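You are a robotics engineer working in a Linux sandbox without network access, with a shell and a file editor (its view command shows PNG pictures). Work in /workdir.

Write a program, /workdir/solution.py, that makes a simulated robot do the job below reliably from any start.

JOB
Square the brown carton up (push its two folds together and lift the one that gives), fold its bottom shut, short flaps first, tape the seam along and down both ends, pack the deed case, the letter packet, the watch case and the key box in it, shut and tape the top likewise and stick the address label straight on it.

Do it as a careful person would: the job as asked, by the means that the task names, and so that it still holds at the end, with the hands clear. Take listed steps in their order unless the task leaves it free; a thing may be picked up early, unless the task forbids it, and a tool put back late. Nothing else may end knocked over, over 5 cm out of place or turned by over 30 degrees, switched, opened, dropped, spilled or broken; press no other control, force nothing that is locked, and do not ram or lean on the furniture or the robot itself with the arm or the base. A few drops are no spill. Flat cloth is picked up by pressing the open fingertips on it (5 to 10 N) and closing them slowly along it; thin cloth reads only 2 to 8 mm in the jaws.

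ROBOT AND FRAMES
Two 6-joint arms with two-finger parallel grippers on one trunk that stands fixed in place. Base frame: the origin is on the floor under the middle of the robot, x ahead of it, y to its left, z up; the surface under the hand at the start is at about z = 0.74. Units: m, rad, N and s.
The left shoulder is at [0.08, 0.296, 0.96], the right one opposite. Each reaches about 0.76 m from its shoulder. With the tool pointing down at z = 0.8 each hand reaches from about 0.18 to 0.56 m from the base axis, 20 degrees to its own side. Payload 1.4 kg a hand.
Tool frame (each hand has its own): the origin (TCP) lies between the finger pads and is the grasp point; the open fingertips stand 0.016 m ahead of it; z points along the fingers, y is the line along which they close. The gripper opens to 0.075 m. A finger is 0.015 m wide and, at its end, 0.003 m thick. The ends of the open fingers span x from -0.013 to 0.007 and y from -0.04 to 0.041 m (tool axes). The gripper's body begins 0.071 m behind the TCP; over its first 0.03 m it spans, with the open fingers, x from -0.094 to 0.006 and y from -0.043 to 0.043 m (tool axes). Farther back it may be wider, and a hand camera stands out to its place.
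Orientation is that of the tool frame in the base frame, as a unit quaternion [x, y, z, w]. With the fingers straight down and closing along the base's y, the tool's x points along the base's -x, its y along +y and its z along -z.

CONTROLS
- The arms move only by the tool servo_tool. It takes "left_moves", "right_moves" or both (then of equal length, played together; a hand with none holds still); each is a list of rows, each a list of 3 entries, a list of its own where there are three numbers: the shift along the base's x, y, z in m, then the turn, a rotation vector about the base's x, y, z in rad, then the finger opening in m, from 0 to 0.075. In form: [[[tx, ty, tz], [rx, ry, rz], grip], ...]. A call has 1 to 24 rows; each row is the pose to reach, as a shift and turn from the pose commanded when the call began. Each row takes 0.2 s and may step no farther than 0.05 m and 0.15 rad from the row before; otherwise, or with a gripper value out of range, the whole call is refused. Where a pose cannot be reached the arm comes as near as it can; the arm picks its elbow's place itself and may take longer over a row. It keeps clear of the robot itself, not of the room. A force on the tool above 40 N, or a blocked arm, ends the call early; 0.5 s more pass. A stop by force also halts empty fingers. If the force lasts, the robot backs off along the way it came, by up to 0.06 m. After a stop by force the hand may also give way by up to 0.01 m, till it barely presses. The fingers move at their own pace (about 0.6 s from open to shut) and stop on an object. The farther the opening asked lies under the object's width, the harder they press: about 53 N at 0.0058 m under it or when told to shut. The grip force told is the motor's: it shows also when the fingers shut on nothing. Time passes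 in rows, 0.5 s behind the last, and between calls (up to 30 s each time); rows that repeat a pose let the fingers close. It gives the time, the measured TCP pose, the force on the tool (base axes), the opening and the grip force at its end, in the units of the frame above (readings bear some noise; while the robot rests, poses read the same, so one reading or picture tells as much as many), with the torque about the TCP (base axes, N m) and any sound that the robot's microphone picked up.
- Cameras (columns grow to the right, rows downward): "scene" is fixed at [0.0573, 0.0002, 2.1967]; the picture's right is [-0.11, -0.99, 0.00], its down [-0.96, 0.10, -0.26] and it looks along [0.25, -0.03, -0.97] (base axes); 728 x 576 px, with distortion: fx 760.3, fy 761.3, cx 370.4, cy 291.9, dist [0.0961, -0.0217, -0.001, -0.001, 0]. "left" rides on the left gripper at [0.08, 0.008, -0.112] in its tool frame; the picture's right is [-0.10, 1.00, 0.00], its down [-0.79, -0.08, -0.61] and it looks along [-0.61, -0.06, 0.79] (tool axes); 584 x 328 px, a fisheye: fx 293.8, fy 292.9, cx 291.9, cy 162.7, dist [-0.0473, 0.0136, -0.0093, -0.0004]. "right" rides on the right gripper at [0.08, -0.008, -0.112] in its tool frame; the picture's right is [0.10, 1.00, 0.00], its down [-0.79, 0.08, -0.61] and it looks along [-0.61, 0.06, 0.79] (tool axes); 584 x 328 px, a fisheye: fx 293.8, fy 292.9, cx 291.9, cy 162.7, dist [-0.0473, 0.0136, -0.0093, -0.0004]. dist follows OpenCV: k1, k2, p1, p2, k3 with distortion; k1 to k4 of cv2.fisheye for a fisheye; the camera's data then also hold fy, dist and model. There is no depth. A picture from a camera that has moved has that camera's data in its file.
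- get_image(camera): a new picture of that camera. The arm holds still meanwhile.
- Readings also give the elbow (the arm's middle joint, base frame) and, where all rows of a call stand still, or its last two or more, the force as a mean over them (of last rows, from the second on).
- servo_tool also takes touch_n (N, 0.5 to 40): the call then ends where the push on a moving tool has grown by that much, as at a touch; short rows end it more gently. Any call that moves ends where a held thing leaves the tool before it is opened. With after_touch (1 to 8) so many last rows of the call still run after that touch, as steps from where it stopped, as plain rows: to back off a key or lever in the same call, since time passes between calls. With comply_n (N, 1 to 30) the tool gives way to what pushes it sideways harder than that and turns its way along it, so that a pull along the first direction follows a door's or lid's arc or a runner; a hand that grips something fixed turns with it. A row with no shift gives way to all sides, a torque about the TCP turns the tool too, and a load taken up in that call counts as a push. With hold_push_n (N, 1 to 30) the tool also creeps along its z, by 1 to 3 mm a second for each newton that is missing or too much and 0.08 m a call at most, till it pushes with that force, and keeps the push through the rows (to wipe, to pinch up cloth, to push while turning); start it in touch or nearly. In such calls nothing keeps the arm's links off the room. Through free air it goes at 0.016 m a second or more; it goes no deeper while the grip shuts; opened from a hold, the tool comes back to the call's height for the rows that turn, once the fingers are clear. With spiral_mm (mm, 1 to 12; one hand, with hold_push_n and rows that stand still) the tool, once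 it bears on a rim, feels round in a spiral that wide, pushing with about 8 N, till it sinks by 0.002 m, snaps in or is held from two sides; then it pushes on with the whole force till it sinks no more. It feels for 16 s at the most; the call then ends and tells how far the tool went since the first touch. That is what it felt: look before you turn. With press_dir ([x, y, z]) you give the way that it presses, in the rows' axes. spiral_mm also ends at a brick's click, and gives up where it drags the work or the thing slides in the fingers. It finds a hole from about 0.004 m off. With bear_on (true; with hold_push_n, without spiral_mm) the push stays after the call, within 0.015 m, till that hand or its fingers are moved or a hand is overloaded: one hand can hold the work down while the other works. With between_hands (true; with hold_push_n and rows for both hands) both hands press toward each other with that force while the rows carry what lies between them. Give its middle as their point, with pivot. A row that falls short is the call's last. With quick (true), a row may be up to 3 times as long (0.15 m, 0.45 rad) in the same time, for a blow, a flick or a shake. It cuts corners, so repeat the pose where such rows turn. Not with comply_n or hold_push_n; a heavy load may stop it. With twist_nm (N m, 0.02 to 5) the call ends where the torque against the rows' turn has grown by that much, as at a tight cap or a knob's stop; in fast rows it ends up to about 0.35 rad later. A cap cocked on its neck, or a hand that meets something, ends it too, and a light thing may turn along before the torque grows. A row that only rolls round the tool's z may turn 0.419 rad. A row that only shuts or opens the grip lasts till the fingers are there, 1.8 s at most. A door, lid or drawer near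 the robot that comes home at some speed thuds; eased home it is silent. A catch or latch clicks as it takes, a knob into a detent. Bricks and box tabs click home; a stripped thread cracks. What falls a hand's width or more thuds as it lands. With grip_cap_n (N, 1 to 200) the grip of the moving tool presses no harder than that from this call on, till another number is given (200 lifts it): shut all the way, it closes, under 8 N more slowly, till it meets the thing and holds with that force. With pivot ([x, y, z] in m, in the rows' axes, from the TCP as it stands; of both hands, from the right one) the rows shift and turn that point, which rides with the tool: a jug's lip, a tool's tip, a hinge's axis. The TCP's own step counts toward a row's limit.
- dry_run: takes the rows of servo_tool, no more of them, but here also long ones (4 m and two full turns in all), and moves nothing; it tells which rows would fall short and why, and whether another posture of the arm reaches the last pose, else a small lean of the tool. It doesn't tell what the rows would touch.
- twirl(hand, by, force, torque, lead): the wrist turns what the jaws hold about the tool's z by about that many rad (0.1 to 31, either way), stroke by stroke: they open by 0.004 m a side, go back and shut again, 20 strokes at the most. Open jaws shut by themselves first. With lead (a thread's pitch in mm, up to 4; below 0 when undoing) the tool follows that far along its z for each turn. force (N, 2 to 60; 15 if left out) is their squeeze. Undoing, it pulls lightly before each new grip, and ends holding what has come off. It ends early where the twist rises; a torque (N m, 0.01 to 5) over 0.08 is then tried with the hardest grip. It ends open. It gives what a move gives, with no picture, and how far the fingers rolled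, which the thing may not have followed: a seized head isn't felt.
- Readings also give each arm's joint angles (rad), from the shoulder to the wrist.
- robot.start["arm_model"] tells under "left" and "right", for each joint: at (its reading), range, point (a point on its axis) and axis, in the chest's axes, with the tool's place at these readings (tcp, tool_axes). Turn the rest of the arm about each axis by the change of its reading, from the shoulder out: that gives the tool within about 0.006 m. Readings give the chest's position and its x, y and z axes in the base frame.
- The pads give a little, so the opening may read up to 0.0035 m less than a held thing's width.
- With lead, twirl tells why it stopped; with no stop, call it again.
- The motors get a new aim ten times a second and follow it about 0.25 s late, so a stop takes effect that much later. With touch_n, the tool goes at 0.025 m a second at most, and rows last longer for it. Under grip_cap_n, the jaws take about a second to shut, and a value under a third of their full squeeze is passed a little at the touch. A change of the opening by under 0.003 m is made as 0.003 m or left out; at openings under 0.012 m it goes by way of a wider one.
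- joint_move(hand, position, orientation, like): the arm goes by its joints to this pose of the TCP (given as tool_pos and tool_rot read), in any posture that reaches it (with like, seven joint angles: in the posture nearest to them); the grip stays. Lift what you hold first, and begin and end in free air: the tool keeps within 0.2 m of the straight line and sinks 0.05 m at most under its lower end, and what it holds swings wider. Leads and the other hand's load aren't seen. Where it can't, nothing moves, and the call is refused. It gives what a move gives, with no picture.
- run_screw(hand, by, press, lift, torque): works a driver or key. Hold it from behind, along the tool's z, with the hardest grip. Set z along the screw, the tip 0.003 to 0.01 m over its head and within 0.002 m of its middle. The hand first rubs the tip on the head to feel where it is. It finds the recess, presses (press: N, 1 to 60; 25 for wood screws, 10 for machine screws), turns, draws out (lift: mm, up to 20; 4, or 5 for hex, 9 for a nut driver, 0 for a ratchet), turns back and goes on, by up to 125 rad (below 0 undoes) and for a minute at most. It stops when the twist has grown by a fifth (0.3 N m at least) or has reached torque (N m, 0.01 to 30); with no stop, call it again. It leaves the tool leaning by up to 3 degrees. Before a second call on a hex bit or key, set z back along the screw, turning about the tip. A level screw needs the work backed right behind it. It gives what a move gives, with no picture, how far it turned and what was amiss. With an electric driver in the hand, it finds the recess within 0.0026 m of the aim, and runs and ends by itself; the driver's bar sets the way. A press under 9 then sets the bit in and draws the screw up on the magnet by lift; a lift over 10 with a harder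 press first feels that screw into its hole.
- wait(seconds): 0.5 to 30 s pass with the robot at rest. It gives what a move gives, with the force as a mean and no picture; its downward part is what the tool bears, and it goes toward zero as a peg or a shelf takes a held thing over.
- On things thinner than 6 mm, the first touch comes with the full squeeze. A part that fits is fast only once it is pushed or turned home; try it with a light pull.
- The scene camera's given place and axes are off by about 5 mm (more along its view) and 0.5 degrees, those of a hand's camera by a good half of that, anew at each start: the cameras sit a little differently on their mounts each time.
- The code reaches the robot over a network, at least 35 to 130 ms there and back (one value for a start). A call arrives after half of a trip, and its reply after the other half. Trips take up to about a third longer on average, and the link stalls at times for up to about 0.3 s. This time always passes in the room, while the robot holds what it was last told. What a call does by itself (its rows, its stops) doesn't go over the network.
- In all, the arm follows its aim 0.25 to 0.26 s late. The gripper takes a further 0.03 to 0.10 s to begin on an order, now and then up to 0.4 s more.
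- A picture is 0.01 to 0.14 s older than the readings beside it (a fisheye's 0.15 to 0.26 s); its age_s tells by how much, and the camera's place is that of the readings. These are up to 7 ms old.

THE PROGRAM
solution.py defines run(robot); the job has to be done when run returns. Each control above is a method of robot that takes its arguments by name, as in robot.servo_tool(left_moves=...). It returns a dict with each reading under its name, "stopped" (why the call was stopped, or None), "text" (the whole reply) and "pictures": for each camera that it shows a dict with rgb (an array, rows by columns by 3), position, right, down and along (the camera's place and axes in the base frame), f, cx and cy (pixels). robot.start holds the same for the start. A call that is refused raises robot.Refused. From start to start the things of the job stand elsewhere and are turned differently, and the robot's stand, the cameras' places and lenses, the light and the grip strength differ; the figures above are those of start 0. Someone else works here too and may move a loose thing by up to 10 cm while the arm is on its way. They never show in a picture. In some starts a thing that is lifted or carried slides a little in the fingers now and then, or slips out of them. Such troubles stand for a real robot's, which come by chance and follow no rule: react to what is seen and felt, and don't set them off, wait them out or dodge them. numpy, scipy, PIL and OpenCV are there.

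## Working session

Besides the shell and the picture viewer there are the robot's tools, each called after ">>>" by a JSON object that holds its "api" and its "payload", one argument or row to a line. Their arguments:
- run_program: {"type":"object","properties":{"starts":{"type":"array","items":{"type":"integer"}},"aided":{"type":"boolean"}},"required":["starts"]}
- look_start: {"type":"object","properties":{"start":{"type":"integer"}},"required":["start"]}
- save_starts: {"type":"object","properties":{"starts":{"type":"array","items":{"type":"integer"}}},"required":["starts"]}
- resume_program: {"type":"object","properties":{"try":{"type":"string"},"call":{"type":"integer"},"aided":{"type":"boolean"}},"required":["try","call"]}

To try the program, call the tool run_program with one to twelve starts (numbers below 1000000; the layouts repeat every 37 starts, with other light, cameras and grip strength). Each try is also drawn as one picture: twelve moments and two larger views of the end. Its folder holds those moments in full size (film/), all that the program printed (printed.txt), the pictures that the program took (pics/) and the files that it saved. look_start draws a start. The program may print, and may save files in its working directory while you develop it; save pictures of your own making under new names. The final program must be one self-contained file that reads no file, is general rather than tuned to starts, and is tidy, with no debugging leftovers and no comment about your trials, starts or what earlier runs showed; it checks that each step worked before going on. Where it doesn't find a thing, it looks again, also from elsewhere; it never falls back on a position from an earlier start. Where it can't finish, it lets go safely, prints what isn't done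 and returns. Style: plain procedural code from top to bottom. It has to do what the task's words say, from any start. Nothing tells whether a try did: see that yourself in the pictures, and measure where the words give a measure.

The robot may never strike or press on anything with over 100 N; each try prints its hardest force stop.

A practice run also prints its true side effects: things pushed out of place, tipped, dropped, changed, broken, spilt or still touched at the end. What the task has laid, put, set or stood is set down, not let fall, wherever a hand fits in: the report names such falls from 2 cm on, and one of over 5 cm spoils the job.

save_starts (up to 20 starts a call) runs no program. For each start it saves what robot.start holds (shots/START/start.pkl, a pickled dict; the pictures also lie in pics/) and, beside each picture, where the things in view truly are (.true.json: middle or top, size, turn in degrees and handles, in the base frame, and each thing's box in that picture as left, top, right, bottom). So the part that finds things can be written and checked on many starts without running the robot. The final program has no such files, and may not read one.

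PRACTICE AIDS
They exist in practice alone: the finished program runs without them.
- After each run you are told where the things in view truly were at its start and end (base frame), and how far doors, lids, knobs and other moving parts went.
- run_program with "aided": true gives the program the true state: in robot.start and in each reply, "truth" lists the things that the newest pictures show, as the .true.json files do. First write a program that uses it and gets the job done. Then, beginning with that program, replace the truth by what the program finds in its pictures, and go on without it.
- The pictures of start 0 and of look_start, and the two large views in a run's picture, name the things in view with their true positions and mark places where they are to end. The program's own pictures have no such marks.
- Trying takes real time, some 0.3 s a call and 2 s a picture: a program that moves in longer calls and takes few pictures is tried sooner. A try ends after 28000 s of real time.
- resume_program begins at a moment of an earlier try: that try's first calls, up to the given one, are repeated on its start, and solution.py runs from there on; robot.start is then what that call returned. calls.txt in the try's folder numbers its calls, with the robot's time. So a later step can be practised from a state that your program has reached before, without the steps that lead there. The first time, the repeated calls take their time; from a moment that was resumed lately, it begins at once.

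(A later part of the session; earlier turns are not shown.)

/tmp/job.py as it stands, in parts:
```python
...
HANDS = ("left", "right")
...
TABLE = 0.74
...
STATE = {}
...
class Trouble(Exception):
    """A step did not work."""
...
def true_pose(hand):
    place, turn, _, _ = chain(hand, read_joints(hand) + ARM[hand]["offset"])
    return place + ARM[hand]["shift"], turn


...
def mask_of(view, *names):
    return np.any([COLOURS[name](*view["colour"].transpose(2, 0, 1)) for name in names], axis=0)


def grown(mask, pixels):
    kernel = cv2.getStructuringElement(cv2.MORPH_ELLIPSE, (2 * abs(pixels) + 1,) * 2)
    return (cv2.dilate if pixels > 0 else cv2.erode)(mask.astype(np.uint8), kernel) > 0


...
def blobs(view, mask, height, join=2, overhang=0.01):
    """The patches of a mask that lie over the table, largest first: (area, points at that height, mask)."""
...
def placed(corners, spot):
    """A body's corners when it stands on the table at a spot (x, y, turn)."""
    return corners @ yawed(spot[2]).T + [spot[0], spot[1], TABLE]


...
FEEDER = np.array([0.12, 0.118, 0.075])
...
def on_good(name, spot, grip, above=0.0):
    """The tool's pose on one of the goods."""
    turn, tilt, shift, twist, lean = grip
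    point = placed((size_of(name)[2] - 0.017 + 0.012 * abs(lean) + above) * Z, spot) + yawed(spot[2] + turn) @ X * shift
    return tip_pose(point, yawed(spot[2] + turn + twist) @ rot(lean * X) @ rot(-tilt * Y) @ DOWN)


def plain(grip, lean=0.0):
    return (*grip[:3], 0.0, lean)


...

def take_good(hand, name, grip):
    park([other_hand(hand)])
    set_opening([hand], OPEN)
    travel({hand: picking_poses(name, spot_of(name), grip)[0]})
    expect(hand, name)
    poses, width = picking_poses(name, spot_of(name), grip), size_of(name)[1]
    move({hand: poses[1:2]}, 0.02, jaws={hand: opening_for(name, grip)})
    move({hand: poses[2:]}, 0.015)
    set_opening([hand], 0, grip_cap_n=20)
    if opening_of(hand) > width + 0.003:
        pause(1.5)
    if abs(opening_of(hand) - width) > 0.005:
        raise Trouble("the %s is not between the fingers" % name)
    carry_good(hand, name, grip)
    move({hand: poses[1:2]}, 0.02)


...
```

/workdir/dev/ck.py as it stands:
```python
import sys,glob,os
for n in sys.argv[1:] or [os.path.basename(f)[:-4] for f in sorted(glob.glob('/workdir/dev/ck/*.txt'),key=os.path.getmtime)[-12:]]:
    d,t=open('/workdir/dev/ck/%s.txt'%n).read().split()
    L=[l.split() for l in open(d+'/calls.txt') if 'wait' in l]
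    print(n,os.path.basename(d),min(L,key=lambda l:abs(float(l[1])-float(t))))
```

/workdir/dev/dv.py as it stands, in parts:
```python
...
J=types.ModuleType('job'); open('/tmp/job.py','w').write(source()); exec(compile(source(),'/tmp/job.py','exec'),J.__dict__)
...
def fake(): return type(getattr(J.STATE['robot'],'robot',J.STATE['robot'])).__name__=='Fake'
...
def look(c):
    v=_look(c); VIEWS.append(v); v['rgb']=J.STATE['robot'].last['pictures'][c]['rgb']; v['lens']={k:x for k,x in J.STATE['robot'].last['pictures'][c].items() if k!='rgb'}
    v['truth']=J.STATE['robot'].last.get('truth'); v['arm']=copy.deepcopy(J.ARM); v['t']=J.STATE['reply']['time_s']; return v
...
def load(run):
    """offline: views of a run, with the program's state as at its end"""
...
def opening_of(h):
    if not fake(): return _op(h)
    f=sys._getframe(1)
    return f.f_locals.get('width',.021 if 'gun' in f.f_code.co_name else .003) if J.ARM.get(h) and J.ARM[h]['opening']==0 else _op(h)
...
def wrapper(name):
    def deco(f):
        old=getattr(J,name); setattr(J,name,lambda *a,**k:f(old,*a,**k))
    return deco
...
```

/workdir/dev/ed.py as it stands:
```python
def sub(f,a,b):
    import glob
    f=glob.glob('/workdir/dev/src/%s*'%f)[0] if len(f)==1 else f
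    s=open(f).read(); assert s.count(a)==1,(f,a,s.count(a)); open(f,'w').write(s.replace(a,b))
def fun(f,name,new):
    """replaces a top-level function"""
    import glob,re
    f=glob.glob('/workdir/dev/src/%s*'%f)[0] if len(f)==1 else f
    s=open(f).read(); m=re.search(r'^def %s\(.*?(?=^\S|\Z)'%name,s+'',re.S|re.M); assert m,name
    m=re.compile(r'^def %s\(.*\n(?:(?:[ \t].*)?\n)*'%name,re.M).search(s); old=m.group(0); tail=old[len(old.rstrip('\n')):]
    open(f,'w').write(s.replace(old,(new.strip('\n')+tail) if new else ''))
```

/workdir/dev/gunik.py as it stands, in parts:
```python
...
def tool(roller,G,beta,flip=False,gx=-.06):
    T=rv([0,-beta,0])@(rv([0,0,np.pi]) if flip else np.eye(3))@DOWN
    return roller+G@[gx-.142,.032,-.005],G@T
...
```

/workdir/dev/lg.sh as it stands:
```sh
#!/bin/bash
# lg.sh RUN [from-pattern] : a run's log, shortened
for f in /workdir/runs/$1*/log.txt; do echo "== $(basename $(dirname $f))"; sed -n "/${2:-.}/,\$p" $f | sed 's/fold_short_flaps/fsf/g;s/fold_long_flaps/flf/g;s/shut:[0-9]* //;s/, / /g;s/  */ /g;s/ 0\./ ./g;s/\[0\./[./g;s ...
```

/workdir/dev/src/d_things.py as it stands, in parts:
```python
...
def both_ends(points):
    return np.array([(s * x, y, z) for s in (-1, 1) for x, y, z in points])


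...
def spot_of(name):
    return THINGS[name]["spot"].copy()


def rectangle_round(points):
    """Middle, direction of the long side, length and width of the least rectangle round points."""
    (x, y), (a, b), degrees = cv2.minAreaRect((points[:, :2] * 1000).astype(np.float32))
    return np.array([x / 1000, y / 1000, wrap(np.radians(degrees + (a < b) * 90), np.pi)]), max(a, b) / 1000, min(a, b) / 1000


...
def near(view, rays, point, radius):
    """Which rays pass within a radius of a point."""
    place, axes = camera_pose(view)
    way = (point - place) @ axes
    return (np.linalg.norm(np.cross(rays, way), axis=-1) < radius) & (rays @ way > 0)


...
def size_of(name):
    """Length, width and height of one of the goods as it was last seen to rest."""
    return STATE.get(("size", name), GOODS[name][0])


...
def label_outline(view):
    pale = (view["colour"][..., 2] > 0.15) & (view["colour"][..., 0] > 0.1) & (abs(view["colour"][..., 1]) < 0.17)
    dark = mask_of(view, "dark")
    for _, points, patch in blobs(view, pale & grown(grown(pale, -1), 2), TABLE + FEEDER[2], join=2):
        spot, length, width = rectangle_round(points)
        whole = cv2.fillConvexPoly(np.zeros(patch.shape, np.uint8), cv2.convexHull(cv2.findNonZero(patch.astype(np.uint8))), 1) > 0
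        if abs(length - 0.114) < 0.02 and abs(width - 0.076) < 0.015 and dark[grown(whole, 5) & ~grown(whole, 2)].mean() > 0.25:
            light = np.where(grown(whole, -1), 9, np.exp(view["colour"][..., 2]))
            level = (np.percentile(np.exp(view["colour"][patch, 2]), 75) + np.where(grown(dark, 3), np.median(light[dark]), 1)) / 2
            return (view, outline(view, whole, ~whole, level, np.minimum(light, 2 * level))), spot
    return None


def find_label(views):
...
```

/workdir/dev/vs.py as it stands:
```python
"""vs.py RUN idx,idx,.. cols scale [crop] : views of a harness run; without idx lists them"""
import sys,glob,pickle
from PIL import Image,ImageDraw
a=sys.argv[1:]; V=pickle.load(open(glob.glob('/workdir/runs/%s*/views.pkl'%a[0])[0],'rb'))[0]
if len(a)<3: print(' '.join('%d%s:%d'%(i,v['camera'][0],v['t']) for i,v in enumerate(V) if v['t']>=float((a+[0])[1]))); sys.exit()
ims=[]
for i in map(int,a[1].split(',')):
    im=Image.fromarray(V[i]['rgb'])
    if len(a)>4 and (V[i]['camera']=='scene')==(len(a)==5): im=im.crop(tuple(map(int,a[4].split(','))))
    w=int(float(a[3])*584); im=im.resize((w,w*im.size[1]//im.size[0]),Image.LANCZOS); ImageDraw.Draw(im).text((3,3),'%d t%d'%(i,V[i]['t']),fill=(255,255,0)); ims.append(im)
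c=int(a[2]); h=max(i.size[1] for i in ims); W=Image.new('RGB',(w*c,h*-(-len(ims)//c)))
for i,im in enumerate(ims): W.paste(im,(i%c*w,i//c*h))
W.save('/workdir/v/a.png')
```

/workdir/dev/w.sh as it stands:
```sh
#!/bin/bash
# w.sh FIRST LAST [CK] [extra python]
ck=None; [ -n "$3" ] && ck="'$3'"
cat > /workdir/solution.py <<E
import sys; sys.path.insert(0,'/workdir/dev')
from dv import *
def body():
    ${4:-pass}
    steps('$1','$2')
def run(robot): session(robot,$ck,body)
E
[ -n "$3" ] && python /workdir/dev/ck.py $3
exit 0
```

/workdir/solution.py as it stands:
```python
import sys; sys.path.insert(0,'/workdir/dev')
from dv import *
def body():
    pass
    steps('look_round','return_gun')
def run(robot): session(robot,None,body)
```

View /workdir/v/a.png

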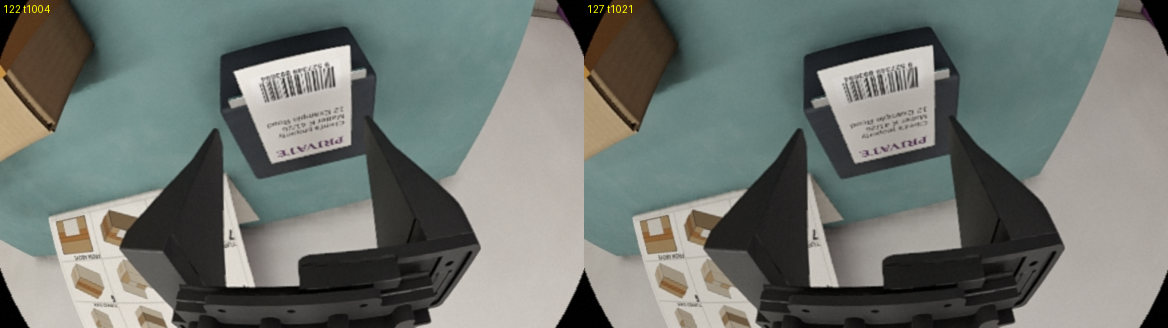

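```bash
cd /workdir && cat dev/src/c_see.py
```

```text
# ---------------------------------------------------------------- pictures
# Colours are (log red/green, log blue/green, log green), each less the table top's.

COLOURS = {
    "table": lambda r, b, v: (np.hypot(r, b) < 0.08) & (v > -1.1),
    "card": lambda r, b, v: (r > 0.24) & (r < 0.62) & (b < -0.15) & (b > -0.52) & (b < 0.25 - r),
    "tape": lambda r, b, v: (r > 0.36) & (r < 0.95) & (b < -0.52),
    "red": lambda r, b, v: (r > 0.72) & (b < -0.06) & (b > -0.35),
    "wine": lambda r, b, v: (r > 0.6) & (b > -0.06) & (b < 0.11),
    "pink": lambda r, b, v: (r > 0.36) & (b > 0.06) & (b > 0.3 * r - 0.07) & (b < 0.7 * r) & (v > -0.6),
    "blue": lambda r, b, v: (b > 0.28) & (r < 0.25) & (r > -0.15) & (v < -0.2),
    "green": lambda r, b, v: (r < -0.04) & (b < -0.1) & (r + b < -0.2),
    "white": lambda r, b, v: (r > 0.13) & (r < 0.36) & (abs(b) < 0.14) & (v > 0.15),
    "dark": lambda r, b, v: (r > 0.1) & (r < 0.3) & (b > -0.05) & (b < 0.2) & (v < -0.25),
}


def pixel_rays(picture):
    """The direction of every pixel in the camera's axes."""
    rows, columns = np.indices(picture["rgb"].shape[:2])
    x, y = (columns - picture["cx"]) / picture["f"], (rows - picture["cy"]) / picture["fy"]
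    k = picture["dist"]
    if picture["model"] == "fisheye":
        angle = radius = np.hypot(x, y) + 1e-9
        for _ in range(10):
            angle = radius / np.polyval([*k[3::-1], 1], angle ** 2)
        return np.dstack([np.sin(angle) * x / radius, np.sin(angle) * y / radius, np.cos(angle)])
    a, b = x, y
    for _ in range(10):
        r2 = a * a + b * b
        scale = np.polyval([k[4], k[1], k[0], 1], r2)
        a, b = ((x - 2 * k[2] * a * b - k[3] * (r2 + 2 * a * a)) / scale,
                (y - k[2] * (r2 + 2 * b * b) - 2 * k[3] * a * b) / scale)
    return unit(np.dstack([a, b, np.ones_like(a)]))


def camera_pose(view, errors=None):
    """Where a picture was truly taken from, given the errors of the arm and of the camera's mount."""
    place, axes = view["given"]
    if view["camera"] == "scene":
        mount = STATE.get("scene mount", np.zeros(6)) if errors is None else errors
        return place + mount[:3], rot(mount[3:]) @ axes
    arm = ARM[view["camera"]]
    offset, shift, mount = (arm["offset"], arm["shift"], arm["mount"]) if errors is None else np.split(errors, [6, 9])
    read, true = view["tool"], chain(view["camera"], view["joints"] + offset)
    return (true[0] + shift + true[1] @ (read[1].T @ (place - read[0]) + mount[:3]),
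            true[1] @ rot(mount[3:]) @ read[1].T @ axes)


def on_level(view, rays, height):
    """Where rays meet a level plane; far away if they don't."""
    place, axes = camera_pose(view)
    rays = rays @ axes.T
    return place + rays * ((height - place[2]) / np.minimum(rays[..., 2:], -1e-3))


def view_of(camera, picture):
    if ("rays", camera) not in STATE:
        STATE["rays", camera] = pixel_rays(picture)
    view = {"camera": camera, "rays": STATE["rays", camera], "f": picture["f"],
            "given": (np.array(picture["position"], float),
                      np.column_stack([picture[name] for name in ("right", "down", "along")]))}
    if camera in HANDS:
        view.update(joints=read_joints(camera), tool=chain(camera, read_joints(camera))[:2])
    logs = np.log(cv2.GaussianBlur(picture["rgb"].astype(np.float32), (0, 0), 0.7) + 6)
    colour = np.dstack([logs[..., 0] - logs[..., 1], logs[..., 2] - logs[..., 1], logs[..., 1]])
    ground = on_level(view, view["rays"][::3, ::3], TABLE)
    sample = colour[::3, ::3][(abs(ground[..., 0] - 0.5) < 0.2) & (abs(ground[..., 1]) < 0.65)]
    sample = sample[sample[:, 2] > 3.8]
    known = STATE["table"].get(camera)
    if known is None:
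        known = np.median(sample[abs(sample[:, 0] - np.percentile(sample[:, 0], 10)) < 0.05], axis=0)
    sample = sample[np.hypot(*(sample[:, :2] - known[:2]).T) < 0.06]
    if len(sample) > 400:
        known = np.r_[np.median(sample[:, :2], axis=0), np.percentile(sample[:, 2], 65)]
    STATE["table"][camera] = known
    view["colour"] = colour - known.astype(np.float32)
    return view


def look(camera):
    return view_of(camera, STATE["robot"].get_image(camera=camera)["pictures"][camera])


def mask_of(view, *names):
    return np.any([COLOURS[name](*view["colour"].transpose(2, 0, 1)) for name in names], axis=0)


def grown(mask, pixels):
    kernel = cv2.getStructuringElement(cv2.MORPH_ELLIPSE, (2 * abs(pixels) + 1,) * 2)
    return (cv2.dilate if pixels > 0 else cv2.erode)(mask.astype(np.uint8), kernel) > 0


def share_of(view, colour, middle, axes, half):
    """How much of the bare or covered card in a rectangle has a colour."""
    place, turn = camera_pose(view)
    eye, rays = (place - middle) @ axes, view["rays"] @ (turn.T @ axes)
    length = -eye[2] / (rays[..., 2:] + 1e-9)
    inside = (abs(eye[:2] + rays[..., :2] * length) < half).all(-1) & (length[..., 0] > 0)
    return mask_of(view, colour)[inside].sum() / max(mask_of(view, colour, "card")[inside].sum(), 0.3 * inside.sum(), 1)


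def within_table(points):
    """How far points lie inside the table's edges."""
    low, high = STATE["table edges"]
    return np.minimum(points[..., :2] - low, high - points[..., :2]).min(-1)


def blobs(view, mask, height, join=2, overhang=0.01):
    """The patches of a mask that lie over the table, largest first: (area, points at that height, mask)."""
    ground = on_level(view, view["rays"], height)
    mask = mask & (within_table(ground) > -overhang)
    area = abs(np.cross(np.gradient(ground, axis=0), np.gradient(ground, axis=1))[..., 2])
    count, labels = cv2.connectedComponents(grown(mask, join).astype(np.uint8))
    areas = np.bincount(labels[mask], area[mask], count)
    patches = [(areas[i], mask & (labels == i)) for i in np.argsort(-areas)[:6] if i and areas[i] > 5e-5]
    return [(size, ground[patch], patch) for size, patch in patches]


def outline(view, inside, outside=None, level=0.13, measure=None):
    """Rays along the border between two masks, placed between the pixels by the colour's change."""
    outside = mask_of(view, "table") if outside is None else outside
    measure = (np.hypot(view["colour"][..., 0], view["colour"][..., 1]) if measure is None else measure) - level
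    border = grown(inside, 3) & grown(outside, 3)
    found = []
    for down, right in ((1, 0), (0, 1)):
        height, width = border.shape[0] - down, border.shape[1] - right
        a, b = measure[:height, :width], measure[down:, right:]
        at = border[:height, :width] & border[down:, right:] & (a * b < 0)
        share = (a[at] / (a[at] - b[at]))[:, None]
        found.append(view["rays"][:height, :width][at] * (1 - share) + view["rays"][down:, right:][at] * share)
    found = unit(np.vstack(found))
    return found[::len(found) // 500 + 1]


def rim_edges(rays, corners):
    """For each ray, the two corners (in camera axes) of the nearest edge of a convex body's outline."""
    first, second = np.nonzero(~np.eye(len(corners), dtype=bool))
    normals = unit(np.cross(corners[first], corners[second]) + 1e-15)
    rim = np.flatnonzero((normals @ corners.T).max(1) < 1e-9)
    nearest = rim[(rays @ normals[rim].T).argmax(1)]
    return first[nearest], second[nearest]


def fit_outlines(outlines, model, start, spread, tolerances=(16, 8, 4, 2, 1.2, 1.2)):
    """Adjusts numbers till convex bodies match outlines (view, rays). model(numbers) gives for each outline
    the camera's pose and the body's corners. Returns the numbers, each outline's misses in pixels
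    and how unsure each number is."""
    def seen(numbers):
        return [(corners - pose[0]) @ pose[1] for pose, corners in model(numbers)]

    def misses(numbers, edges):
        return [view["f"] * (rays * unit(np.cross(corners[i], corners[j]))).sum(1)
                for (view, rays), corners, (i, j) in zip(outlines, seen(numbers), edges)]

    numbers, spread = np.array(start, float), np.asarray(spread, float)
    for tolerance in np.repeat(tolerances, 2):
        edges = [rim_edges(rays, corners) for (_, rays), corners in zip(outlines, seen(numbers))]
        miss = np.concatenate(misses(numbers, edges))
        slopes = np.column_stack([(np.concatenate(misses(numbers + 1e-5 * e, edges)) - miss) * 1e5
                                  for e in np.eye(len(numbers))])
        weighted = slopes.T * (0.1 / (tolerance ** 2 + miss ** 2) / (1 + (miss / tolerance / 2) ** 2))
        doubt = np.linalg.inv(weighted @ slopes + np.diag(spread ** -2))
        numbers = numbers - doubt @ (weighted @ miss + (numbers - start) / spread ** 2)
    edges = [rim_edges(rays, corners) for (_, rays), corners in zip(outlines, seen(numbers))]
    return numbers, misses(numbers, edges), np.sqrt(doubt.diagonal())


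def placed(corners, spot):
    """A body's corners when it stands on the table at a spot (x, y, turn)."""
    return corners @ yawed(spot[2]).T + [spot[0], spot[1], TABLE]


def fit_on_table(outlines, bodies, starts, spread=(0.05, 0.05, 0.6)):
    """The best spot of a thing, one body an outline, and the share of the outlines that it explains."""
    cameras = [camera_pose(view) for view, _ in outlines]
    fits = [fit_outlines(outlines, lambda spot: [(c, placed(b, spot)) for c, b in zip(cameras, bodies)], start, spread)
            for start in starts]
    return max(((spot, (abs(np.concatenate(miss)) < 1.5).mean()) for spot, miss, _ in fits), key=lambda fit: fit[1])


def viewing_pose(hand, eyes, target, twist=0.0, raised=0.2):
    """A free pose with the hand's camera at one of the eyes and the target clear of the fingers, or None."""
    s = SIDE[hand]
    mount = axes_from([-0.61, -0.06 * s, 0.79], np.array([-0.1 * s, 1, 0]))
    beside = balls_now(other_hand(hand))
    for eye in np.array(eyes, float):
        choices = []
        for roll in np.arange(0, 2 * np.pi, 0.15):
            axes = axes_from(target - eye, unit([0.3, 0.5, 0.1])) @ yawed(roll) @ rot([-raised, 0, 0]) @ mount.T
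            pose = (eye - axes @ [0.08, 0.008 * s, -0.112], axes)
            if reach_margin(hand, pose) > 0.12:
                choices.append((abs(joints_for(hand, pose)[5] - twist), roll, pose))
        for _, _, pose in sorted(choices):
            if gaps(hand, pose, beside, opening=OPEN).min() > 0.025:
                return pose
    return None


def look_from(hand, eyes, target, **options):
    pose = viewing_pose(hand, eyes, np.asarray(target, float), **options)
    if pose is None:
        return None
    travel({hand: pose})
    pause()
    return look(hand)
```

```bash
cd /workdir && cat > /tmp/t.py <<'E'
import sys; sys.path.insert(0,'/workdir/dev')
from dv import *
import glob
g=J.grown
for run in ('134_start114','134_start111','134_start113','130_start91','129_start89','124_start36','124_start52','124_start73'):
    try: V=load(run)[0]
    except Exception as e: print(run,'x'); continue
    o=[]
    for i,v in enumerate(V):
        if not (v['camera']=='left' and v['t']>850 or i==0): continue
        pale = (v["colour"][..., 2] > 0.15) & (v["colour"][..., 0] > 0.1) & (abs(v["colour"][..., 1]) < 0.17)
        k=1 if v['camera']=='scene' else 7
        r=[]
        for m in (pale & g(g(pale, -1), 2), pale & g(g(g(pale,3),-3-k),k+3)):
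          for _, points, patch in J.blobs(v, m, J.TABLE + J.FEEDER[2], join=2):
            spot, length, width = J.rectangle_round(points)
            if np.linalg.norm(spot[:2]-J.spot_of('feeder')[:2])<.04 and length>.06: r.append('%.0fx%.0f'%(length*1000,width*1000))
        if r: o.append('%d%s:'%(i,v['camera'][0])+'/'.join(r))
    print(run,*o)
E
python /tmp/t.py
```

```text
134_start114 0s:114x77/114x77 121l:110x78/110x80 122l:110x82/110x80 126l:110x78/110x80 127l:110x78/110x80
134_start111 0s:114x76/114x76 134l:119x87/119x81 135l:119x88/119x80
134_start113 0s:114x76/114x76 116l:117x79/117x79 117l:117x79/117x79
130_start91 0s:115x76/115x76 147l:110x85/110x80 148l:110x76/110x80
129_start89 0s:114x77/114x77 30l:115x78/115x79 31l:115x78/115x79
124_start36 x
124_start52 x
124_start73 x
```

```bash
cd /workdir && python - <<'E'
import sys; sys.path.insert(0,'dev')
from ed import *
sub('d','''    dark = mask_of(view, "dark")
    for _, points, patch in blobs(view, pale & grown(grown(pale, -1), 2), TABLE + FEEDER[2], join=2):''','''    dark, thin = mask_of(view, "dark"), 7 if view["camera"] in HANDS else 1
    broad = grown(grown(grown(pale, 3), -3 - thin), thin + 1)
    for _, points, patch in blobs(view, pale & broad & grown(grown(pale, -1), 2), TABLE + FEEDER[2], join=2):''')
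E
cat > /tmp/t.py <<'E'
import sys; sys.path.insert(0,'/workdir/dev')
from dv import *
for run,ii in (('134_start114',(0,121,122,127)),('134_start111',(0,134,135)),('134_start113',(0,117)),('130_start91',(0,147,148)),('129_start89',(0,31))):
    V=load(run)[0]
    print(run,*['%d %s %s %.2f |'%(i,J.find_label([V[i]]),J.spot_of('feeder'),J.STATE['fit']) for i in ii])
E
python /tmp/t.py; ls dev/*.py | xargs -n1 basename | tr '\n' ' '; dev/w.sh look_round return_gun
```

```text
134_start114 0 True [0.575 0.284 0.012] 0.99 | 121 True [0.575 0.291 0.013] 0.84 | 122 True [0.575 0.291 0.013] 0.84 | 127 True [0.575 0.291 0.012] 0.78 |
134_start111 0 True [ 0.625  0.308 -0.389] 0.98 | 134 False [ 0.625  0.308 -0.389] 0.53 | 135 False [ 0.625  0.308 -0.389] 0.55 |
134_start113 0 True [ 0.597  0.383 -0.532] 1.00 | 117 True [ 0.608  0.386 -0.53 ] 0.65 |
130_start91 0 True [0.48  0.204 0.461] 1.00 | 147 True [0.478 0.208 0.455] 0.84 | 148 True [0.478 0.209 0.453] 0.87 |
129_start89 0 True [0.605 0.453 0.145] 1.00 | 31 True [0.606 0.458 0.142] 0.83 |
aim.py armgap.py body.py calfit.py calglob.py calglob2.py cam.py ck.py dv.py ed.py endck.py fake.py gmap.py gunfit.py gunik.py kin.py layouts.py lib.py margins.py orient.py plan.py plans.py reach.py seq_clamp.py sheet.py show.py t1.py t2.py t3.py t4.py t5.py t6.py tr_strip.py tr_tip.py vs.py ways.py whole.py world.py 
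```

>>> {"api": "run_program", "payload": {
  "starts": [112,115,116,117],
  "aided": true
}}

```text
start 112: the program ran to its end; ended at 1027 s after 591 calls; force stops 0; side effects: none; picture: runs/135_start112/film.png
truly, at the start (base frame, m): deed case middle [0.572, -0.413, 0.758], turned 164.0 degrees; brown carton inside top [0.399, 0.086, 0.823], turned -102.0 degrees; letter packet middle [0.361, 0.34, 0.752], turned -49.0 degrees; watch case middle [0.501, 0.424, 0.756], turned 109.0 degrees; key box middle [0.5, 0.28, 0.753], turned 133.0 degrees; address label middle [0.632, 0.278, 0.815], turned -115.0 degrees; brown carton back bottom flap middle [0.32, -0.06, 0.751], turned to 0.0 degrees (shut 90.0, open 0.0); brown carton left bottom flap middle [0.366, 0.135, 0.748], turned to 0.0 degrees (shut 90.0, open 0.0); brown carton back wall middle [0.409, -0.079, 0.751], turned to 178.0 degrees (shut 90.0, open 0.0); brown carton front bottom flap middle [0.354, 0.096, 0.742], turned to 0.0 degrees (shut 90.0, open 0.0); brown carton left wall middle [0.452, 0.116, 0.748], turned to 2.0 degrees (shut 90.0, open 0.0); brown carton back top flap middle [0.498, -0.099, 0.751], turned to 0.0 degrees (shut 90.0, open 0.0); brown carton left top flap middle [0.537, 0.098, 0.748], turned to 0.0 degrees (shut 90.0, open 0.0); brown carton front top flap middle [0.532, 0.058, 0.742], turned to 0.0 degrees (shut 90.0, open 0.0); label feeder middle [0.655, 0.267, 0.777], turned -115.0 degrees; red tape gun middle [0.54, -0.278, 0.769], turned -5.0 degrees
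truly, at the end (base frame, m): brown carton middle [0.494, 0.01, 0.792], turned -90.0 degrees; address label middle [0.426, 0.01, 0.845], turned -180.0 degrees
truly, parts that move: brown carton back bottom flap turns from 90 (shut) to 0 (open) degrees: 0 at the start, -2.8 to 90.3 on the way, 90 at the end; brown carton left bottom flap turns from 90 (shut) to 0 (open) degrees: 0 at the start, -10.6 to 94.4 on the way, 89.7 at the end; brown carton back wall turns from 90 (shut) to 0 (open) degrees: 178 at the start, 87.5 to 178 on the way, 91.9 at the end; brown carton front bottom flap turns from 90 (shut) to 0 (open) degrees: 0 at the start, -0.6 to 90.3 on the way, 90 at the end; brown carton left wall turns from 90 (shut) to 0 (open) degrees: 2 at the start, 2 to 92.6 on the way, 88.1 at the end; brown carton back top flap turns from 90 (shut) to 0 (open) degrees: 0 at the start, -1 to 90.4 on the way, 90.3 at the end; brown carton left top flap turns from 90 (shut) to 0 (open) degrees: 0 at the start, -0.9 to 172 on the way, 100.2 at the end; brown carton front top flap turns from 90 (shut) to 0 (open) degrees: 0 at the start, -1.6 to 90.4 on the way, 90.3 at the end
  !! t278 tape_once a thing has slipped out of the right hand tape_once:1658 take_gun:1449 send:240
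# END t1027

start 115: the program ran to its end; ended at 716 s after 386 calls; force stops 1, the hardest at 43 N; side effects: cp carton left top is still touched; cp carton right top is still touched; deed case was let fall 4 cm into its place; picture: runs/135_start115/film.png
truly, at the start (base frame, m): brown carton middle [0.475, 0.04, 0.742], turned -90.0 degrees; deed case middle [0.449, -0.537, 0.758], turned 128.0 degrees; brown carton inside top [0.43, 0.04, 0.823], turned -90.0 degrees; letter packet middle [0.463, 0.424, 0.752], turned -90.0 degrees; watch case middle [0.558, 0.398, 0.756], turned 126.0 degrees; key box middle [0.33, 0.316, 0.753], turned 23.0 degrees; address label middle [0.59, 0.28, 0.815], turned -90.0 degrees; brown carton back bottom flap middle [0.384, -0.12, 0.751], turned to 0.0 degrees (shut 90.0, open 0.0); brown carton front bottom flap middle [0.384, 0.04, 0.742], turned to 0.0 degrees (shut 90.0, open 0.0); brown carton left bottom flap middle [0.388, 0.08, 0.748], turned to 0.0 degrees (shut 90.0, open 0.0); brown carton back wall middle [0.475, -0.12, 0.751], turned to 178.0 degrees (shut 90.0, open 0.0); brown carton left wall middle [0.475, 0.08, 0.748], turned to 2.0 degrees (shut 90.0, open 0.0); brown carton back top flap middle [0.566, -0.12, 0.751], turned to 0.0 degrees (shut 90.0, open 0.0); brown carton front top flap middle [0.566, 0.04, 0.742], turned to 0.0 degrees (shut 90.0, open 0.0); brown carton left top flap middle [0.562, 0.08, 0.748], turned to 0.0 degrees (shut 90.0, open 0.0); red tape gun middle [0.504, -0.348, 0.769], turned 5.0 degrees
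truly, at the end (base frame, m): brown carton middle [0.32, -0.006, 0.792], turned 88.0 degrees; deed case middle [0.442, -0.044, 0.765], turned -89.0 degrees; letter packet middle [0.373, -0.017, 0.759], turned 89.0 degrees; watch case middle [0.371, -0.019, 0.787], turned -91.0 degrees; key box middle [0.437, -0.012, 0.795], turned -92.0 degrees; address label middle [0.59, 0.28, 0.815], turned -90.0 degrees; brown carton right top flap middle [0.406, 0.124, 0.879], turned to -11.1 degrees (shut 90.0, open 0.0); brown carton left top flap middle [0.398, -0.091, 0.822], turned to 115.2 degrees (shut 90.0, open 0.0); brown carton left wall middle [0.398, -0.128, 0.792], turned to 87.8 degrees (shut 90.0, open 0.0); brown carton front top flap middle [0.321, -0.006, 0.884], turned to 1.1 degrees (shut 90.0, open 0.0); brown carton front bottom flap middle [0.361, -0.008, 0.742], turned to 90.1 degrees (shut 90.0, open 0.0); brown carton right wall middle [0.407, 0.116, 0.792], turned to 87.8 degrees (shut 90.0, open 0.0); brown carton back bottom flap middle [0.443, -0.004, 0.742], turned to 90.1 degrees (shut 90.0, open 0.0); brown carton back wall middle [0.484, -0.006, 0.792], turned to 92.2 degrees (shut 90.0, open 0.0); brown carton back top flap middle [0.485, -0.006, 0.884], turned to -0.6 degrees (shut 90.0, open 0.0); brown carton right bottom flap middle [0.407, 0.075, 0.746], turned to 89.8 degrees (shut 90.0, open 0.0)
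truly, parts that move: brown carton back bottom flap turns from 90 (shut) to 0 (open) degrees: 0 at the start, -3.1 to 90.5 on the way, 90.1 at the end; brown carton front bottom flap turns from 90 (shut) to 0 (open) degrees: 0 at the start, -1.4 to 90.4 on the way, 90.1 at the end; brown carton left bottom flap turns from 90 (shut) to 0 (open) degrees: 0 at the start, -11.1 to 101.2 on the way, 89.8 at the end; brown carton back wall turns from 90 (shut) to 0 (open) degrees: 178 at the start, 87.7 to 178 on the way, 92.2 at the end; brown carton left wall turns from 90 (shut) to 0 (open) degrees: 2 at the start, 2 to 92.3 on the way, 87.8 at the end; brown carton back top flap turns from 90 (shut) to 0 (open) degrees: 0 at the start, -0.7 to 2.8 on the way, -0.6 at the end; brown carton front top flap turns from 90 (shut) to 0 (open) degrees: 0 at the start, -11.5 to 2.7 on the way, 1.1 at the end; brown carton left top flap turns from 90 (shut) to 0 (open) degrees: 0 at the start, -1.2 to 115.2 on the way, 115.2 at the end
FAILED t716 Trouble('stopped in row 23 (right hand): the force on the tool passed its limit at 43 N (the readings are from after the stop); the commanded pose i

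start 116: the program ran to its end; ended at 1066 s after 583 calls; force stops 0; side effects: none; picture: runs/135_start116/film.png
truly, at the start (base frame, m): brown carton middle [0.324, 0.049, 0.742], turned -73.0 degrees; deed case middle [0.342, -0.482, 0.758], turned -20.0 degrees; brown carton inside top [0.281, 0.036, 0.823], turned -73.0 degrees; letter packet middle [0.328, 0.337, 0.752], turned 70.0 degrees; watch case middle [0.454, 0.481, 0.756], turned -164.0 degrees; key box middle [0.46, 0.266, 0.753], turned -80.0 degrees; address label middle [0.559, 0.338, 0.815], turned -99.0 degrees; brown carton front bottom flap middle [0.236, 0.023, 0.742], turned to 0.0 degrees (shut 90.0, open 0.0); brown carton back bottom flap middle [0.283, -0.13, 0.751], turned to 0.0 degrees (shut 90.0, open 0.0); brown carton left bottom flap middle [0.228, 0.062, 0.748], turned to 0.0 degrees (shut 90.0, open 0.0); brown carton back wall middle [0.37, -0.104, 0.751], turned to 178.0 degrees (shut 90.0, open 0.0); brown carton left wall middle [0.312, 0.088, 0.748], turned to 2.0 degrees (shut 90.0, open 0.0); brown carton front top flap middle [0.411, 0.076, 0.742], turned to 0.0 degrees (shut 90.0, open 0.0); brown carton back top flap middle [0.457, -0.077, 0.751], turned to 0.0 degrees (shut 90.0, open 0.0); brown carton left top flap middle [0.396, 0.113, 0.748], turned to 0.0 degrees (shut 90.0, open 0.0); label feeder middle [0.585, 0.334, 0.777], turned -99.0 degrees
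truly, at the end (base frame, m): brown carton middle [0.496, 0.0, 0.792], turned -92.0 degrees; address label middle [0.449, -0.003, 0.845], turned 179.0 degrees; red tape gun middle [0.4, -0.307, 0.769], turned -18.0 degrees
truly, parts that move: brown carton front bottom flap turns from 90 (shut) to 0 (open) degrees: 0 at the start, -0.6 to 90.3 on the way, 90 at the end; brown carton back bottom flap turns from 90 (shut) to 0 (open) degrees: 0 at the start, -2.9 to 90.3 on the way, 90 at the end; brown carton left bottom flap turns from 90 (shut) to 0 (open) degrees: 0 at the start, -11.1 to 96.3 on the way, 89.7 at the end; brown carton back wall turns from 90 (shut) to 0 (open) degrees: 178 at the start, 87.1 to 178 on the way, 91.6 at the end; brown carton left wall turns from 90 (shut) to 0 (open) degrees: 2 at the start, 2 to 92.9 on the way, 88.4 at the end; brown carton front top flap turns from 90 (shut) to 0 (open) degrees: 0 at the start, -2.3 to 90.3 on the way, 90.2 at the end; brown carton back top flap turns from 90 (shut) to 0 (open) degrees: 0 at the start, -1 to 90.3 on the way, 90.2 at the end; brown carton left top flap turns from 90 (shut) to 0 (open) degrees: 0 at the start, -1 to 172 on the way, 99.7 at the end
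  !! t585 pack_one the watch case is not between the fingers pack_one:1884 take_good:1750
# END t1066

start 117: the program ran to its end; ended at 1019 s after 568 calls; force stops 0; side effects: none; picture: runs/135_start117/film.png
truly, at the start (base frame, m): brown carton middle [0.491, -0.001, 0.742], turned -72.0 degrees; deed case middle [0.507, -0.527, 0.758], turned -158.0 degrees; brown carton inside top [0.448, -0.014, 0.823], turned -72.0 degrees; letter packet middle [0.335, 0.188, 0.752], turned -64.0 degrees; watch case middle [0.513, 0.419, 0.756], turned 107.0 degrees; key box middle [0.455, 0.288, 0.753], turned 99.0 degrees; address label middle [0.63, 0.279, 0.815], turned -112.0 degrees; brown carton front bottom flap middle [0.404, -0.029, 0.742], turned to 0.0 degrees (shut 90.0, open 0.0); brown carton left bottom flap middle [0.395, 0.011, 0.748], turned to 0.0 degrees (shut 90.0, open 0.0); brown carton back bottom flap middle [0.453, -0.181, 0.751], turned to 0.0 degrees (shut 90.0, open 0.0); brown carton left wall middle [0.478, 0.038, 0.748], turned to 2.0 degrees (shut 90.0, open 0.0); brown carton back wall middle [0.54, -0.153, 0.751], turned to 178.0 degrees (shut 90.0, open 0.0); brown carton front top flap middle [0.578, 0.027, 0.742], turned to 0.0 degrees (shut 90.0, open 0.0); brown carton left top flap middle [0.562, 0.064, 0.748], turned to 0.0 degrees (shut 90.0, open 0.0); brown carton back top flap middle [0.627, -0.125, 0.751], turned to 0.0 degrees (shut 90.0, open 0.0); red tape gun middle [0.534, -0.358, 0.769], turned 16.0 degrees
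truly, at the end (base frame, m): brown carton middle [0.491, -0.004, 0.792], turned -93.0 degrees; address label middle [0.443, -0.003, 0.845], turned 178.0 degrees
truly, parts that move: brown carton front bottom flap turns from 90 (shut) to 0 (open) degrees: 0 at the start, -0.5 to 90.3 on the way, 90 at the end; brown carton left bottom flap turns from 90 (shut) to 0 (open) degrees: 0 at the start, -11.1 to 99.2 on the way, 89.7 at the end; brown carton back bottom flap turns from 90 (shut) to 0 (open) degrees: 0 at the start, -2.6 to 90.3 on the way, 90 at the end; brown carton left wall turns from 90 (shut) to 0 (open) degrees: 2 at the start, 2 to 92.5 on the way, 88.2 at the end; brown carton back wall turns from 90 (shut) to 0 (open) degrees: 178 at the start, 87.5 to 178 on the way, 91.8 at the end; brown carton front top flap turns from 90 (shut) to 0 (open) degrees: 0 at the start, -4.4 to 90.3 on the way, 90.3 at the end; brown carton left top flap turns from 90 (shut) to 0 (open) degrees: 0 at the start, -0.8 to 172 on the way, 99.8 at the end; brown carton back top flap turns from 90 (shut) to 0 (open) degrees: 0 at the start, -1 to 90.3 on the way, 90.3 at the end
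# END t1018
```

```bash
cd /workdir && dev/lg.sh 135_start115 '# pack' 190 | grep -v "letter\|watch\|key box"; python dev/vs.py 135_start115 540 | cut -c1-200; ls runs/135_start115/film/
```

```text
== 135_start115
# pack t540
 find deed case scene [ .457 -.533 -.877] .89 err (array([8. 4.]) 2)
 carton t540 90 [ .403 -.003 .012] .95 [ .836 .598 9.111 200. ] true ([.399 -.009 .748] 89.0) lb 90 rb 96 ft 1
 take deed case r [ .457 -.533 -.877] [ . .2 -.007 . . ] room .017 
 find deed case right [ .455 -.536 -.885] .80 err (array([6. 1.]) 1)
 carton t562 90 [ .401 -.003 .005] .97 [ .732 .688 9.273 200. ] true ([.399 -.009 .748] 89.0) lb 90 fb 90 bb 90 ft 1
 carton t576 90 [ .401 -.017 -.001] .90 [ .533 .795 7.248 200. ] true ([.398 -.021 .748] 89.0) fb 90 bb 90 lt -1 ft 1
 carton t603 90 [ .401 -.016 .016] .98 [ .807 .684 8.988 200. ] true ([.398 -.021 .748] 89.0) rb 96 fb 90 bb 90 ft 1
 carton t617 90 [ .401 -.016 .001] .96 [ .528 .644 6.676 200. ] true None lb 90 rb 90 bb 90 lt -1 ft 1
 carton t647 90 [ .402 -.016 .018] .94 [ .698 .749 9.028 200. ] true ([.398 -.021 .748] 89.0) rb 90 fb 90 bb 90 ft 1
 carton t660 90 [ .401 -.016 -. ] .94 [ .53 .645 6.693 200. ] true None lb 90 rb 90 fb 90 bb 90 lt -1 ft 1
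 carton t679 90 [ .4 -.015 .008] 1.00 [ .726 .682 8.745 200. ] true None rb 90 fb 90 bb 90 ft 1
# top t694
 carton t694 90 [ .403 -.016 .005] .97 [ .528 .62 6.865 200. ] true None lb 90 rb 90 bb 90 lt -1 ft 1
 carton t699 90 [ .403 -.014 .006] .94 [ .477 1.316 6.553 200. ] true None lb 90 rb 90 fb 90 bb 90 lt -1 ft 1
 STOP t716 row 23 (right hand): 43 N rt_flap:1298 push_flap:1281 send:229 l* [ 1. 14. -5.] F[-1.6 -2.2 -.4]<-[.0 3.2 3.2] r* [ -3. -9. -66.] F[.2 2.6 12.7]<-[-.5 -2.9 .8]
FAILED t716 Trouble('stopped in row 23 (right hand): the force on the tool passed its limit at 43 N (the readings are from after the stop); the commanded pose is now the measured one') body:
end C [.32 -.006 .792] yaw 88.0 tilt 90 | babo 90 | frbo 90 | frto 1 | leto 115 | lewa 88 | ribo 90 | rito -11 | riwa 88
75r:549 76s:562 77s:575 78s:575 79l:586 80s:602 81s:616 82s:616 83l:627 84s:646 85s:659 86s:659 87l:667 88s:679 89s:693 90s:698 91s:716
00_0s.png
01_82s.png
02_177s.png
03_276s.png
04_379s.png
05_418s.png
06_509s.png
07_540s.png
08_576s.png
09_617s.png
10_680s.png
11_716s.png
```

```bash
cd /workdir && python dev/vs.py 135_start115 76,77,89 3 .75 270,190,530,370; python - <<'E'
import pickle
V=pickle.load(open('/workdir/runs/135_start115/views.pkl','rb'))[0]
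for i in (75,76,77):
    print(i,[ {k:t[k] for k in t if k in('centre','yaw','tilt','size')} for t in V[i]['truth'] if t['name']=='deed case'])
E
sed -n 1,30p dev/src/d_things.py
```

```text
75 [{'centre': [0.449, -0.537, 0.758], 'size': [0.16, 0.036, 0.036], 'yaw': 128.0, 'tilt': 0}]
76 [{'centre': [0.4, -0.388, 0.858], 'size': [0.16, 0.036, 0.036], 'yaw': -93.0, 'tilt': 0}]
77 [{'centre': [0.438, -0.056, 0.765], 'size': [0.16, 0.036, 0.036], 'yaw': -88.0, 'tilt': 3}]


# ---------------------------------------------------------------- the things on the table

def both_ends(points):
    return np.array([(s * x, y, z) for s in (-1, 1) for x, y, z in points])


def lying(angle):
    """The corners of the carton that lies on its front wall, its end walls risen by an angle.
    x runs along the tube from that wall's middle, y toward the left fold."""
    over, up, card = 0.16 * np.cos(angle), 0.16 * np.sin(angle), 0.004 * np.sin(angle)
    return both_ends([(0.13, 0.118 + card, 0.0003), (0.13, 0.118 + card, 0.0069), (0.13, 0.12 + card - over, 0.0071 + up),
                      (0.13, -0.117 - card - over, 0.0071 + up), (0.13, -0.117 - card - over, 0.0005 + up),
                      (0.13, -0.12 - card, 0.0003)])


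# The flat carton's flaps differ in length, so each side also has a finer shape of its own.
FLAT = lying(0.035)
FLAT_LEFT = both_ends([(0.1306, 0.1184, 0.0003), (0.1306, 0.1184, 0.0033), (0.1264, 0.1184, 0.0069),
                       (0.1306, -0.3, 0.0003), (0.1306, -0.3, 0.0033), (0.1264, -0.3, 0.0222)])
FLAT_RIGHT = both_ends([(0.1306, -0.2772, 0.0127), (0.1306, -0.2772, 0.0095), (0.1264, -0.2772, 0.0061),
                        (0.1306, 0.2, 0.0127), (0.1306, 0.2, 0.0095), (0.1264, 0.2, -0.0114)])
GOODS = {"deed case": ((0.16, 0.036, 0.036), "wine"), "letter packet": ((0.112, 0.054, 0.024), "pink"),
         "watch case": ((0.075, 0.052, 0.032), "blue"), "key box": ((0.07, 0.045, 0.026), "green")}
FEEDER = np.array([0.12, 0.118, 0.075])


def standing(size):
    return box_corners(np.array(size) / 2) + [0, 0, size[2] / 2]
```

View /workdir/v/a.png

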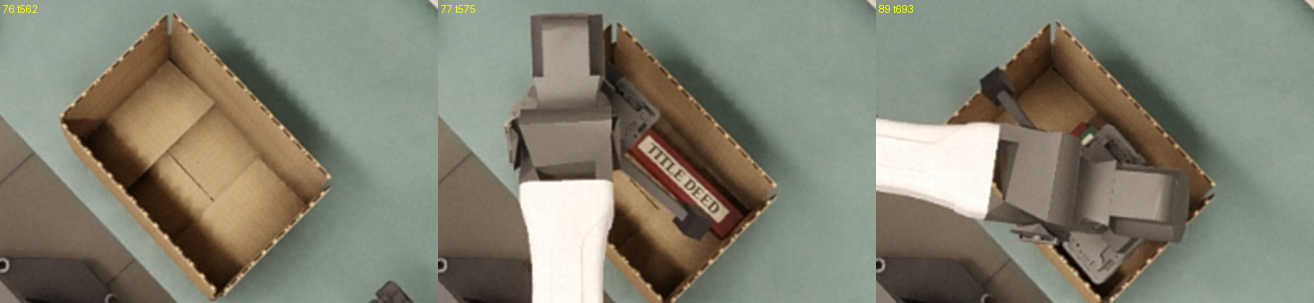

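```bash
cd /workdir && grep -n -A5 "^def near" dev/src/*.py | cut -c1-170; python - <<'E'
import sys; sys.path.insert(0,'dev')
from ed import *
sub('h','''def take_good(hand, name, grip):''','''def gripped_as_meant(hand, name, grip):
    """Whether the hand's camera sees no bare table where the ends of the gripped good should be."""
    (length, _, height), meant, tool, view = size_of(name), on_good(name, np.zeros(3), plain(grip)), true_pose(hand), look(hand)
    ends = (placed(both_ends([(length / 2 - 0.016, 0, height)]), np.zeros(3)) - meant[0]) @ meant[1]
    patches = [mask_of(view, "table")[near(view, view["rays"], tool[0] + tool[1] @ end, 0.005)] for end in ends]
    STATE["fit"] = [(len(patch), int(patch.sum())) for patch in patches]
    return all(2 * patch.sum() <= len(patch) for patch in patches)


def take_good(hand, name, grip):''')
sub('h','''    if abs(opening_of(hand) - width) > 0.005:
        raise Trouble("the %s is not between the fingers" % name)''','''    if abs(opening_of(hand) - width) > 0.005 or not gripped_as_meant(hand, name, grip):
        raise Trouble("the %s is not rightly between the fingers" % name)''')
E
grep -n "wrapper" dev/dv.py | cut -c1-200 | head -20
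```

```text
dev/src/d_things.py:84:def near(view, rays, point, radius):
dev/src/d_things.py-85-    """Which rays pass within a radius of a point."""
dev/src/d_things.py-86-    place, axes = camera_pose(view)
dev/src/d_things.py-87-    way = (point - place) @ axes
dev/src/d_things.py-88-    return (np.linalg.norm(np.cross(rays, way), axis=-1) < radius) & (rays @ way > 0)
dev/src/d_things.py-89-
171:def wrapper(name):
176:@wrapper('look')
178:@wrapper('find_lying_carton')
186:@wrapper('drag')
190:@wrapper('share_of')
194:@wrapper('grip_as_seen')
199:@wrapper('put_aside')
202:@wrapper('persist')
210:@wrapper('label_in_hand')
213:    @wrapper(fn)
221:@wrapper('play')
243:@wrapper('feel_table')
247:@wrapper('mount_by_fingers')
250:@wrapper('push_flap')
253:@wrapper('lag_of')
255:@wrapper('roll')
267:@wrapper('take_good')
271:@wrapper('dragging')
273:@wrapper('draw_near')
278:@wrapper('label_choice')
```

```bash
cd /workdir && sed -n 171,175p dev/dv.py; sed -n 210,212p dev/dv.py; cat >> dev/dv.py <<'E'
@wrapper('gripped_as_meant')
def _(f,*a):
    if fake(): return True
    r=f(*a); print('   ends',J.STATE['fit'],r); return r
E
dev/w.sh pack top 135_115_pack
```

```text
def wrapper(name):
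    def deco(f):
        old=getattr(J,name); setattr(J,name,lambda *a,**k:f(old,*a,**k))
    return deco
def now(): return 't%.0f'%J.STATE['reply']['time_s']
@wrapper('label_in_hand')
def _(old): return fake() or old()
def quiet(fn,thing):
135_115_pack 135_start115 ['372', '693.9', 's', 'wait']
```

```bash
cd /workdir && dev/w.sh pack top 135_115_turn_over
```

```text
135_115_turn_over 135_start115 ['294', '539.9', 's', 'wait']
```

>>> {"api": "resume_program", "payload": {
  "try": "135_start115",
  "call": 294,
  "aided": true
}}

```text
start 115: the program ran to its end; ended at 790 s after 141 calls; force stops 0; side effects: cp carton back top is still touched; cp carton front top is still touched; picture: runs/136_start115/film.png
truly, at the start (base frame, m): brown carton middle [0.475, 0.04, 0.742], turned -90.0 degrees; deed case middle [0.449, -0.537, 0.758], turned 128.0 degrees; brown carton inside top [0.43, 0.04, 0.823], turned -90.0 degrees; letter packet middle [0.463, 0.424, 0.752], turned -90.0 degrees; watch case middle [0.558, 0.398, 0.756], turned 126.0 degrees; key box middle [0.33, 0.316, 0.753], turned 23.0 degrees; address label middle [0.59, 0.28, 0.815], turned -90.0 degrees; brown carton back bottom flap middle [0.384, -0.12, 0.751], turned to 0.0 degrees (shut 90.0, open 0.0); brown carton front bottom flap middle [0.384, 0.04, 0.742], turned to 0.0 degrees (shut 90.0, open 0.0); brown carton left bottom flap middle [0.388, 0.08, 0.748], turned to 0.0 degrees (shut 90.0, open 0.0); brown carton back wall middle [0.475, -0.12, 0.751], turned to 178.0 degrees (shut 90.0, open 0.0); brown carton left wall middle [0.475, 0.08, 0.748], turned to 2.0 degrees (shut 90.0, open 0.0); brown carton back top flap middle [0.566, -0.12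, 0.751], turned to 0.0 degrees (shut 90.0, open 0.0); brown carton front top flap middle [0.566, 0.04, 0.742], turned to 0.0 degrees (shut 90.0, open 0.0); brown carton left top flap middle [0.562, 0.08, 0.748], turned to 0.0 degrees (shut 90.0, open 0.0); red tape gun middle [0.504, -0.348, 0.769], turned 5.0 degrees
truly, at the end (base frame, m): brown carton middle [0.324, 0.0, 0.792], turned 86.0 degrees; key box middle [0.441, -0.009, 0.796], turned -94.0 degrees; address label middle [0.59, 0.28, 0.815], turned -90.0 degrees; brown carton right top flap middle [0.412, 0.079, 0.839], turned to 90.0 degrees (shut 90.0, open 0.0); brown carton right wall middle [0.414, 0.12, 0.792], turned to 87.7 degrees (shut 90.0, open 0.0); brown carton front top flap middle [0.364, -0.002, 0.843], turned to 89.8 degrees (shut 90.0, open 0.0); brown carton back top flap middle [0.447, -0.002, 0.843], turned to 90.3 degrees (shut 90.0, open 0.0); brown carton left top flap middle [0.399, -0.084, 0.832], turned to 100.4 degrees (shut 90.0, open 0.0); brown carton left wall middle [0.398, -0.124, 0.792], turned to 87.7 degrees (shut 90.0, open 0.0); brown carton back wall middle [0.487, -0.004, 0.792], turned to 92.3 degrees (shut 90.0, open 0.0); brown carton front bottom flap middle [0.364, -0.002, 0.742], turned to 90.0 degrees (shut 90.0, open 0.0); brown carton back bottom flap middle [0.447, -0.002, 0.742], turned to 90.0 degrees (shut 90.0, open 0.0); brown carton left bottom flap middle [0.399, -0.083, 0.745], turned to 89.7 degrees (shut 90.0, open 0.0); label feeder middle [0.616, 0.28, 0.777], turned -90.0 degrees
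truly, parts that move: brown carton back bottom flap turns from 90 (shut) to 0 (open) degrees: 0 at the start, -3.1 to 90.5 on the way, 90 at the end; brown carton front bottom flap turns from 90 (shut) to 0 (open) degrees: 0 at the start, -1.4 to 90.4 on the way, 90 at the end; brown carton left bottom flap turns from 90 (shut) to 0 (open) degrees: 0 at the start, -11.1 to 101.2 on the way, 89.7 at the end; brown carton back wall turns from 90 (shut) to 0 (open) degrees: 178 at the start, 87.7 to 178 on the way, 92.3 at the end; brown carton left wall turns from 90 (shut) to 0 (open) degrees: 2 at the start, 2 to 92.3 on the way, 87.7 at the end; brown carton back top flap turns from 90 (shut) to 0 (open) degrees: 0 at the start, -1 to 90.3 on the way, 90.3 at the end; brown carton front top flap turns from 90 (shut) to 0 (open) degrees: 0 at the start, -11.5 to 90.3 on the way, 89.8 at the end; brown carton left top flap turns from 90 (shut) to 0 (open) degrees: 0 at the start, -1 to 172 on the way, 100.4 at the end
  !! t555 pack_one the deed case is not rightly between the fingers pack_one:1893 take_good:1759
# END t790
```

```bash
cd /workdir && grep -h "ends" runs/136*/log.txt; dev/w.sh look_round return_gun
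```

```text
   ends [(638, 0), (168, 168)] False
   ends [(628, 0), (169, 0)] True
   ends [(580, 0), (256, 0)] True
   ends [(326, 0), (516, 0)] True
   ends [(503, 0), (335, 0)] True
```

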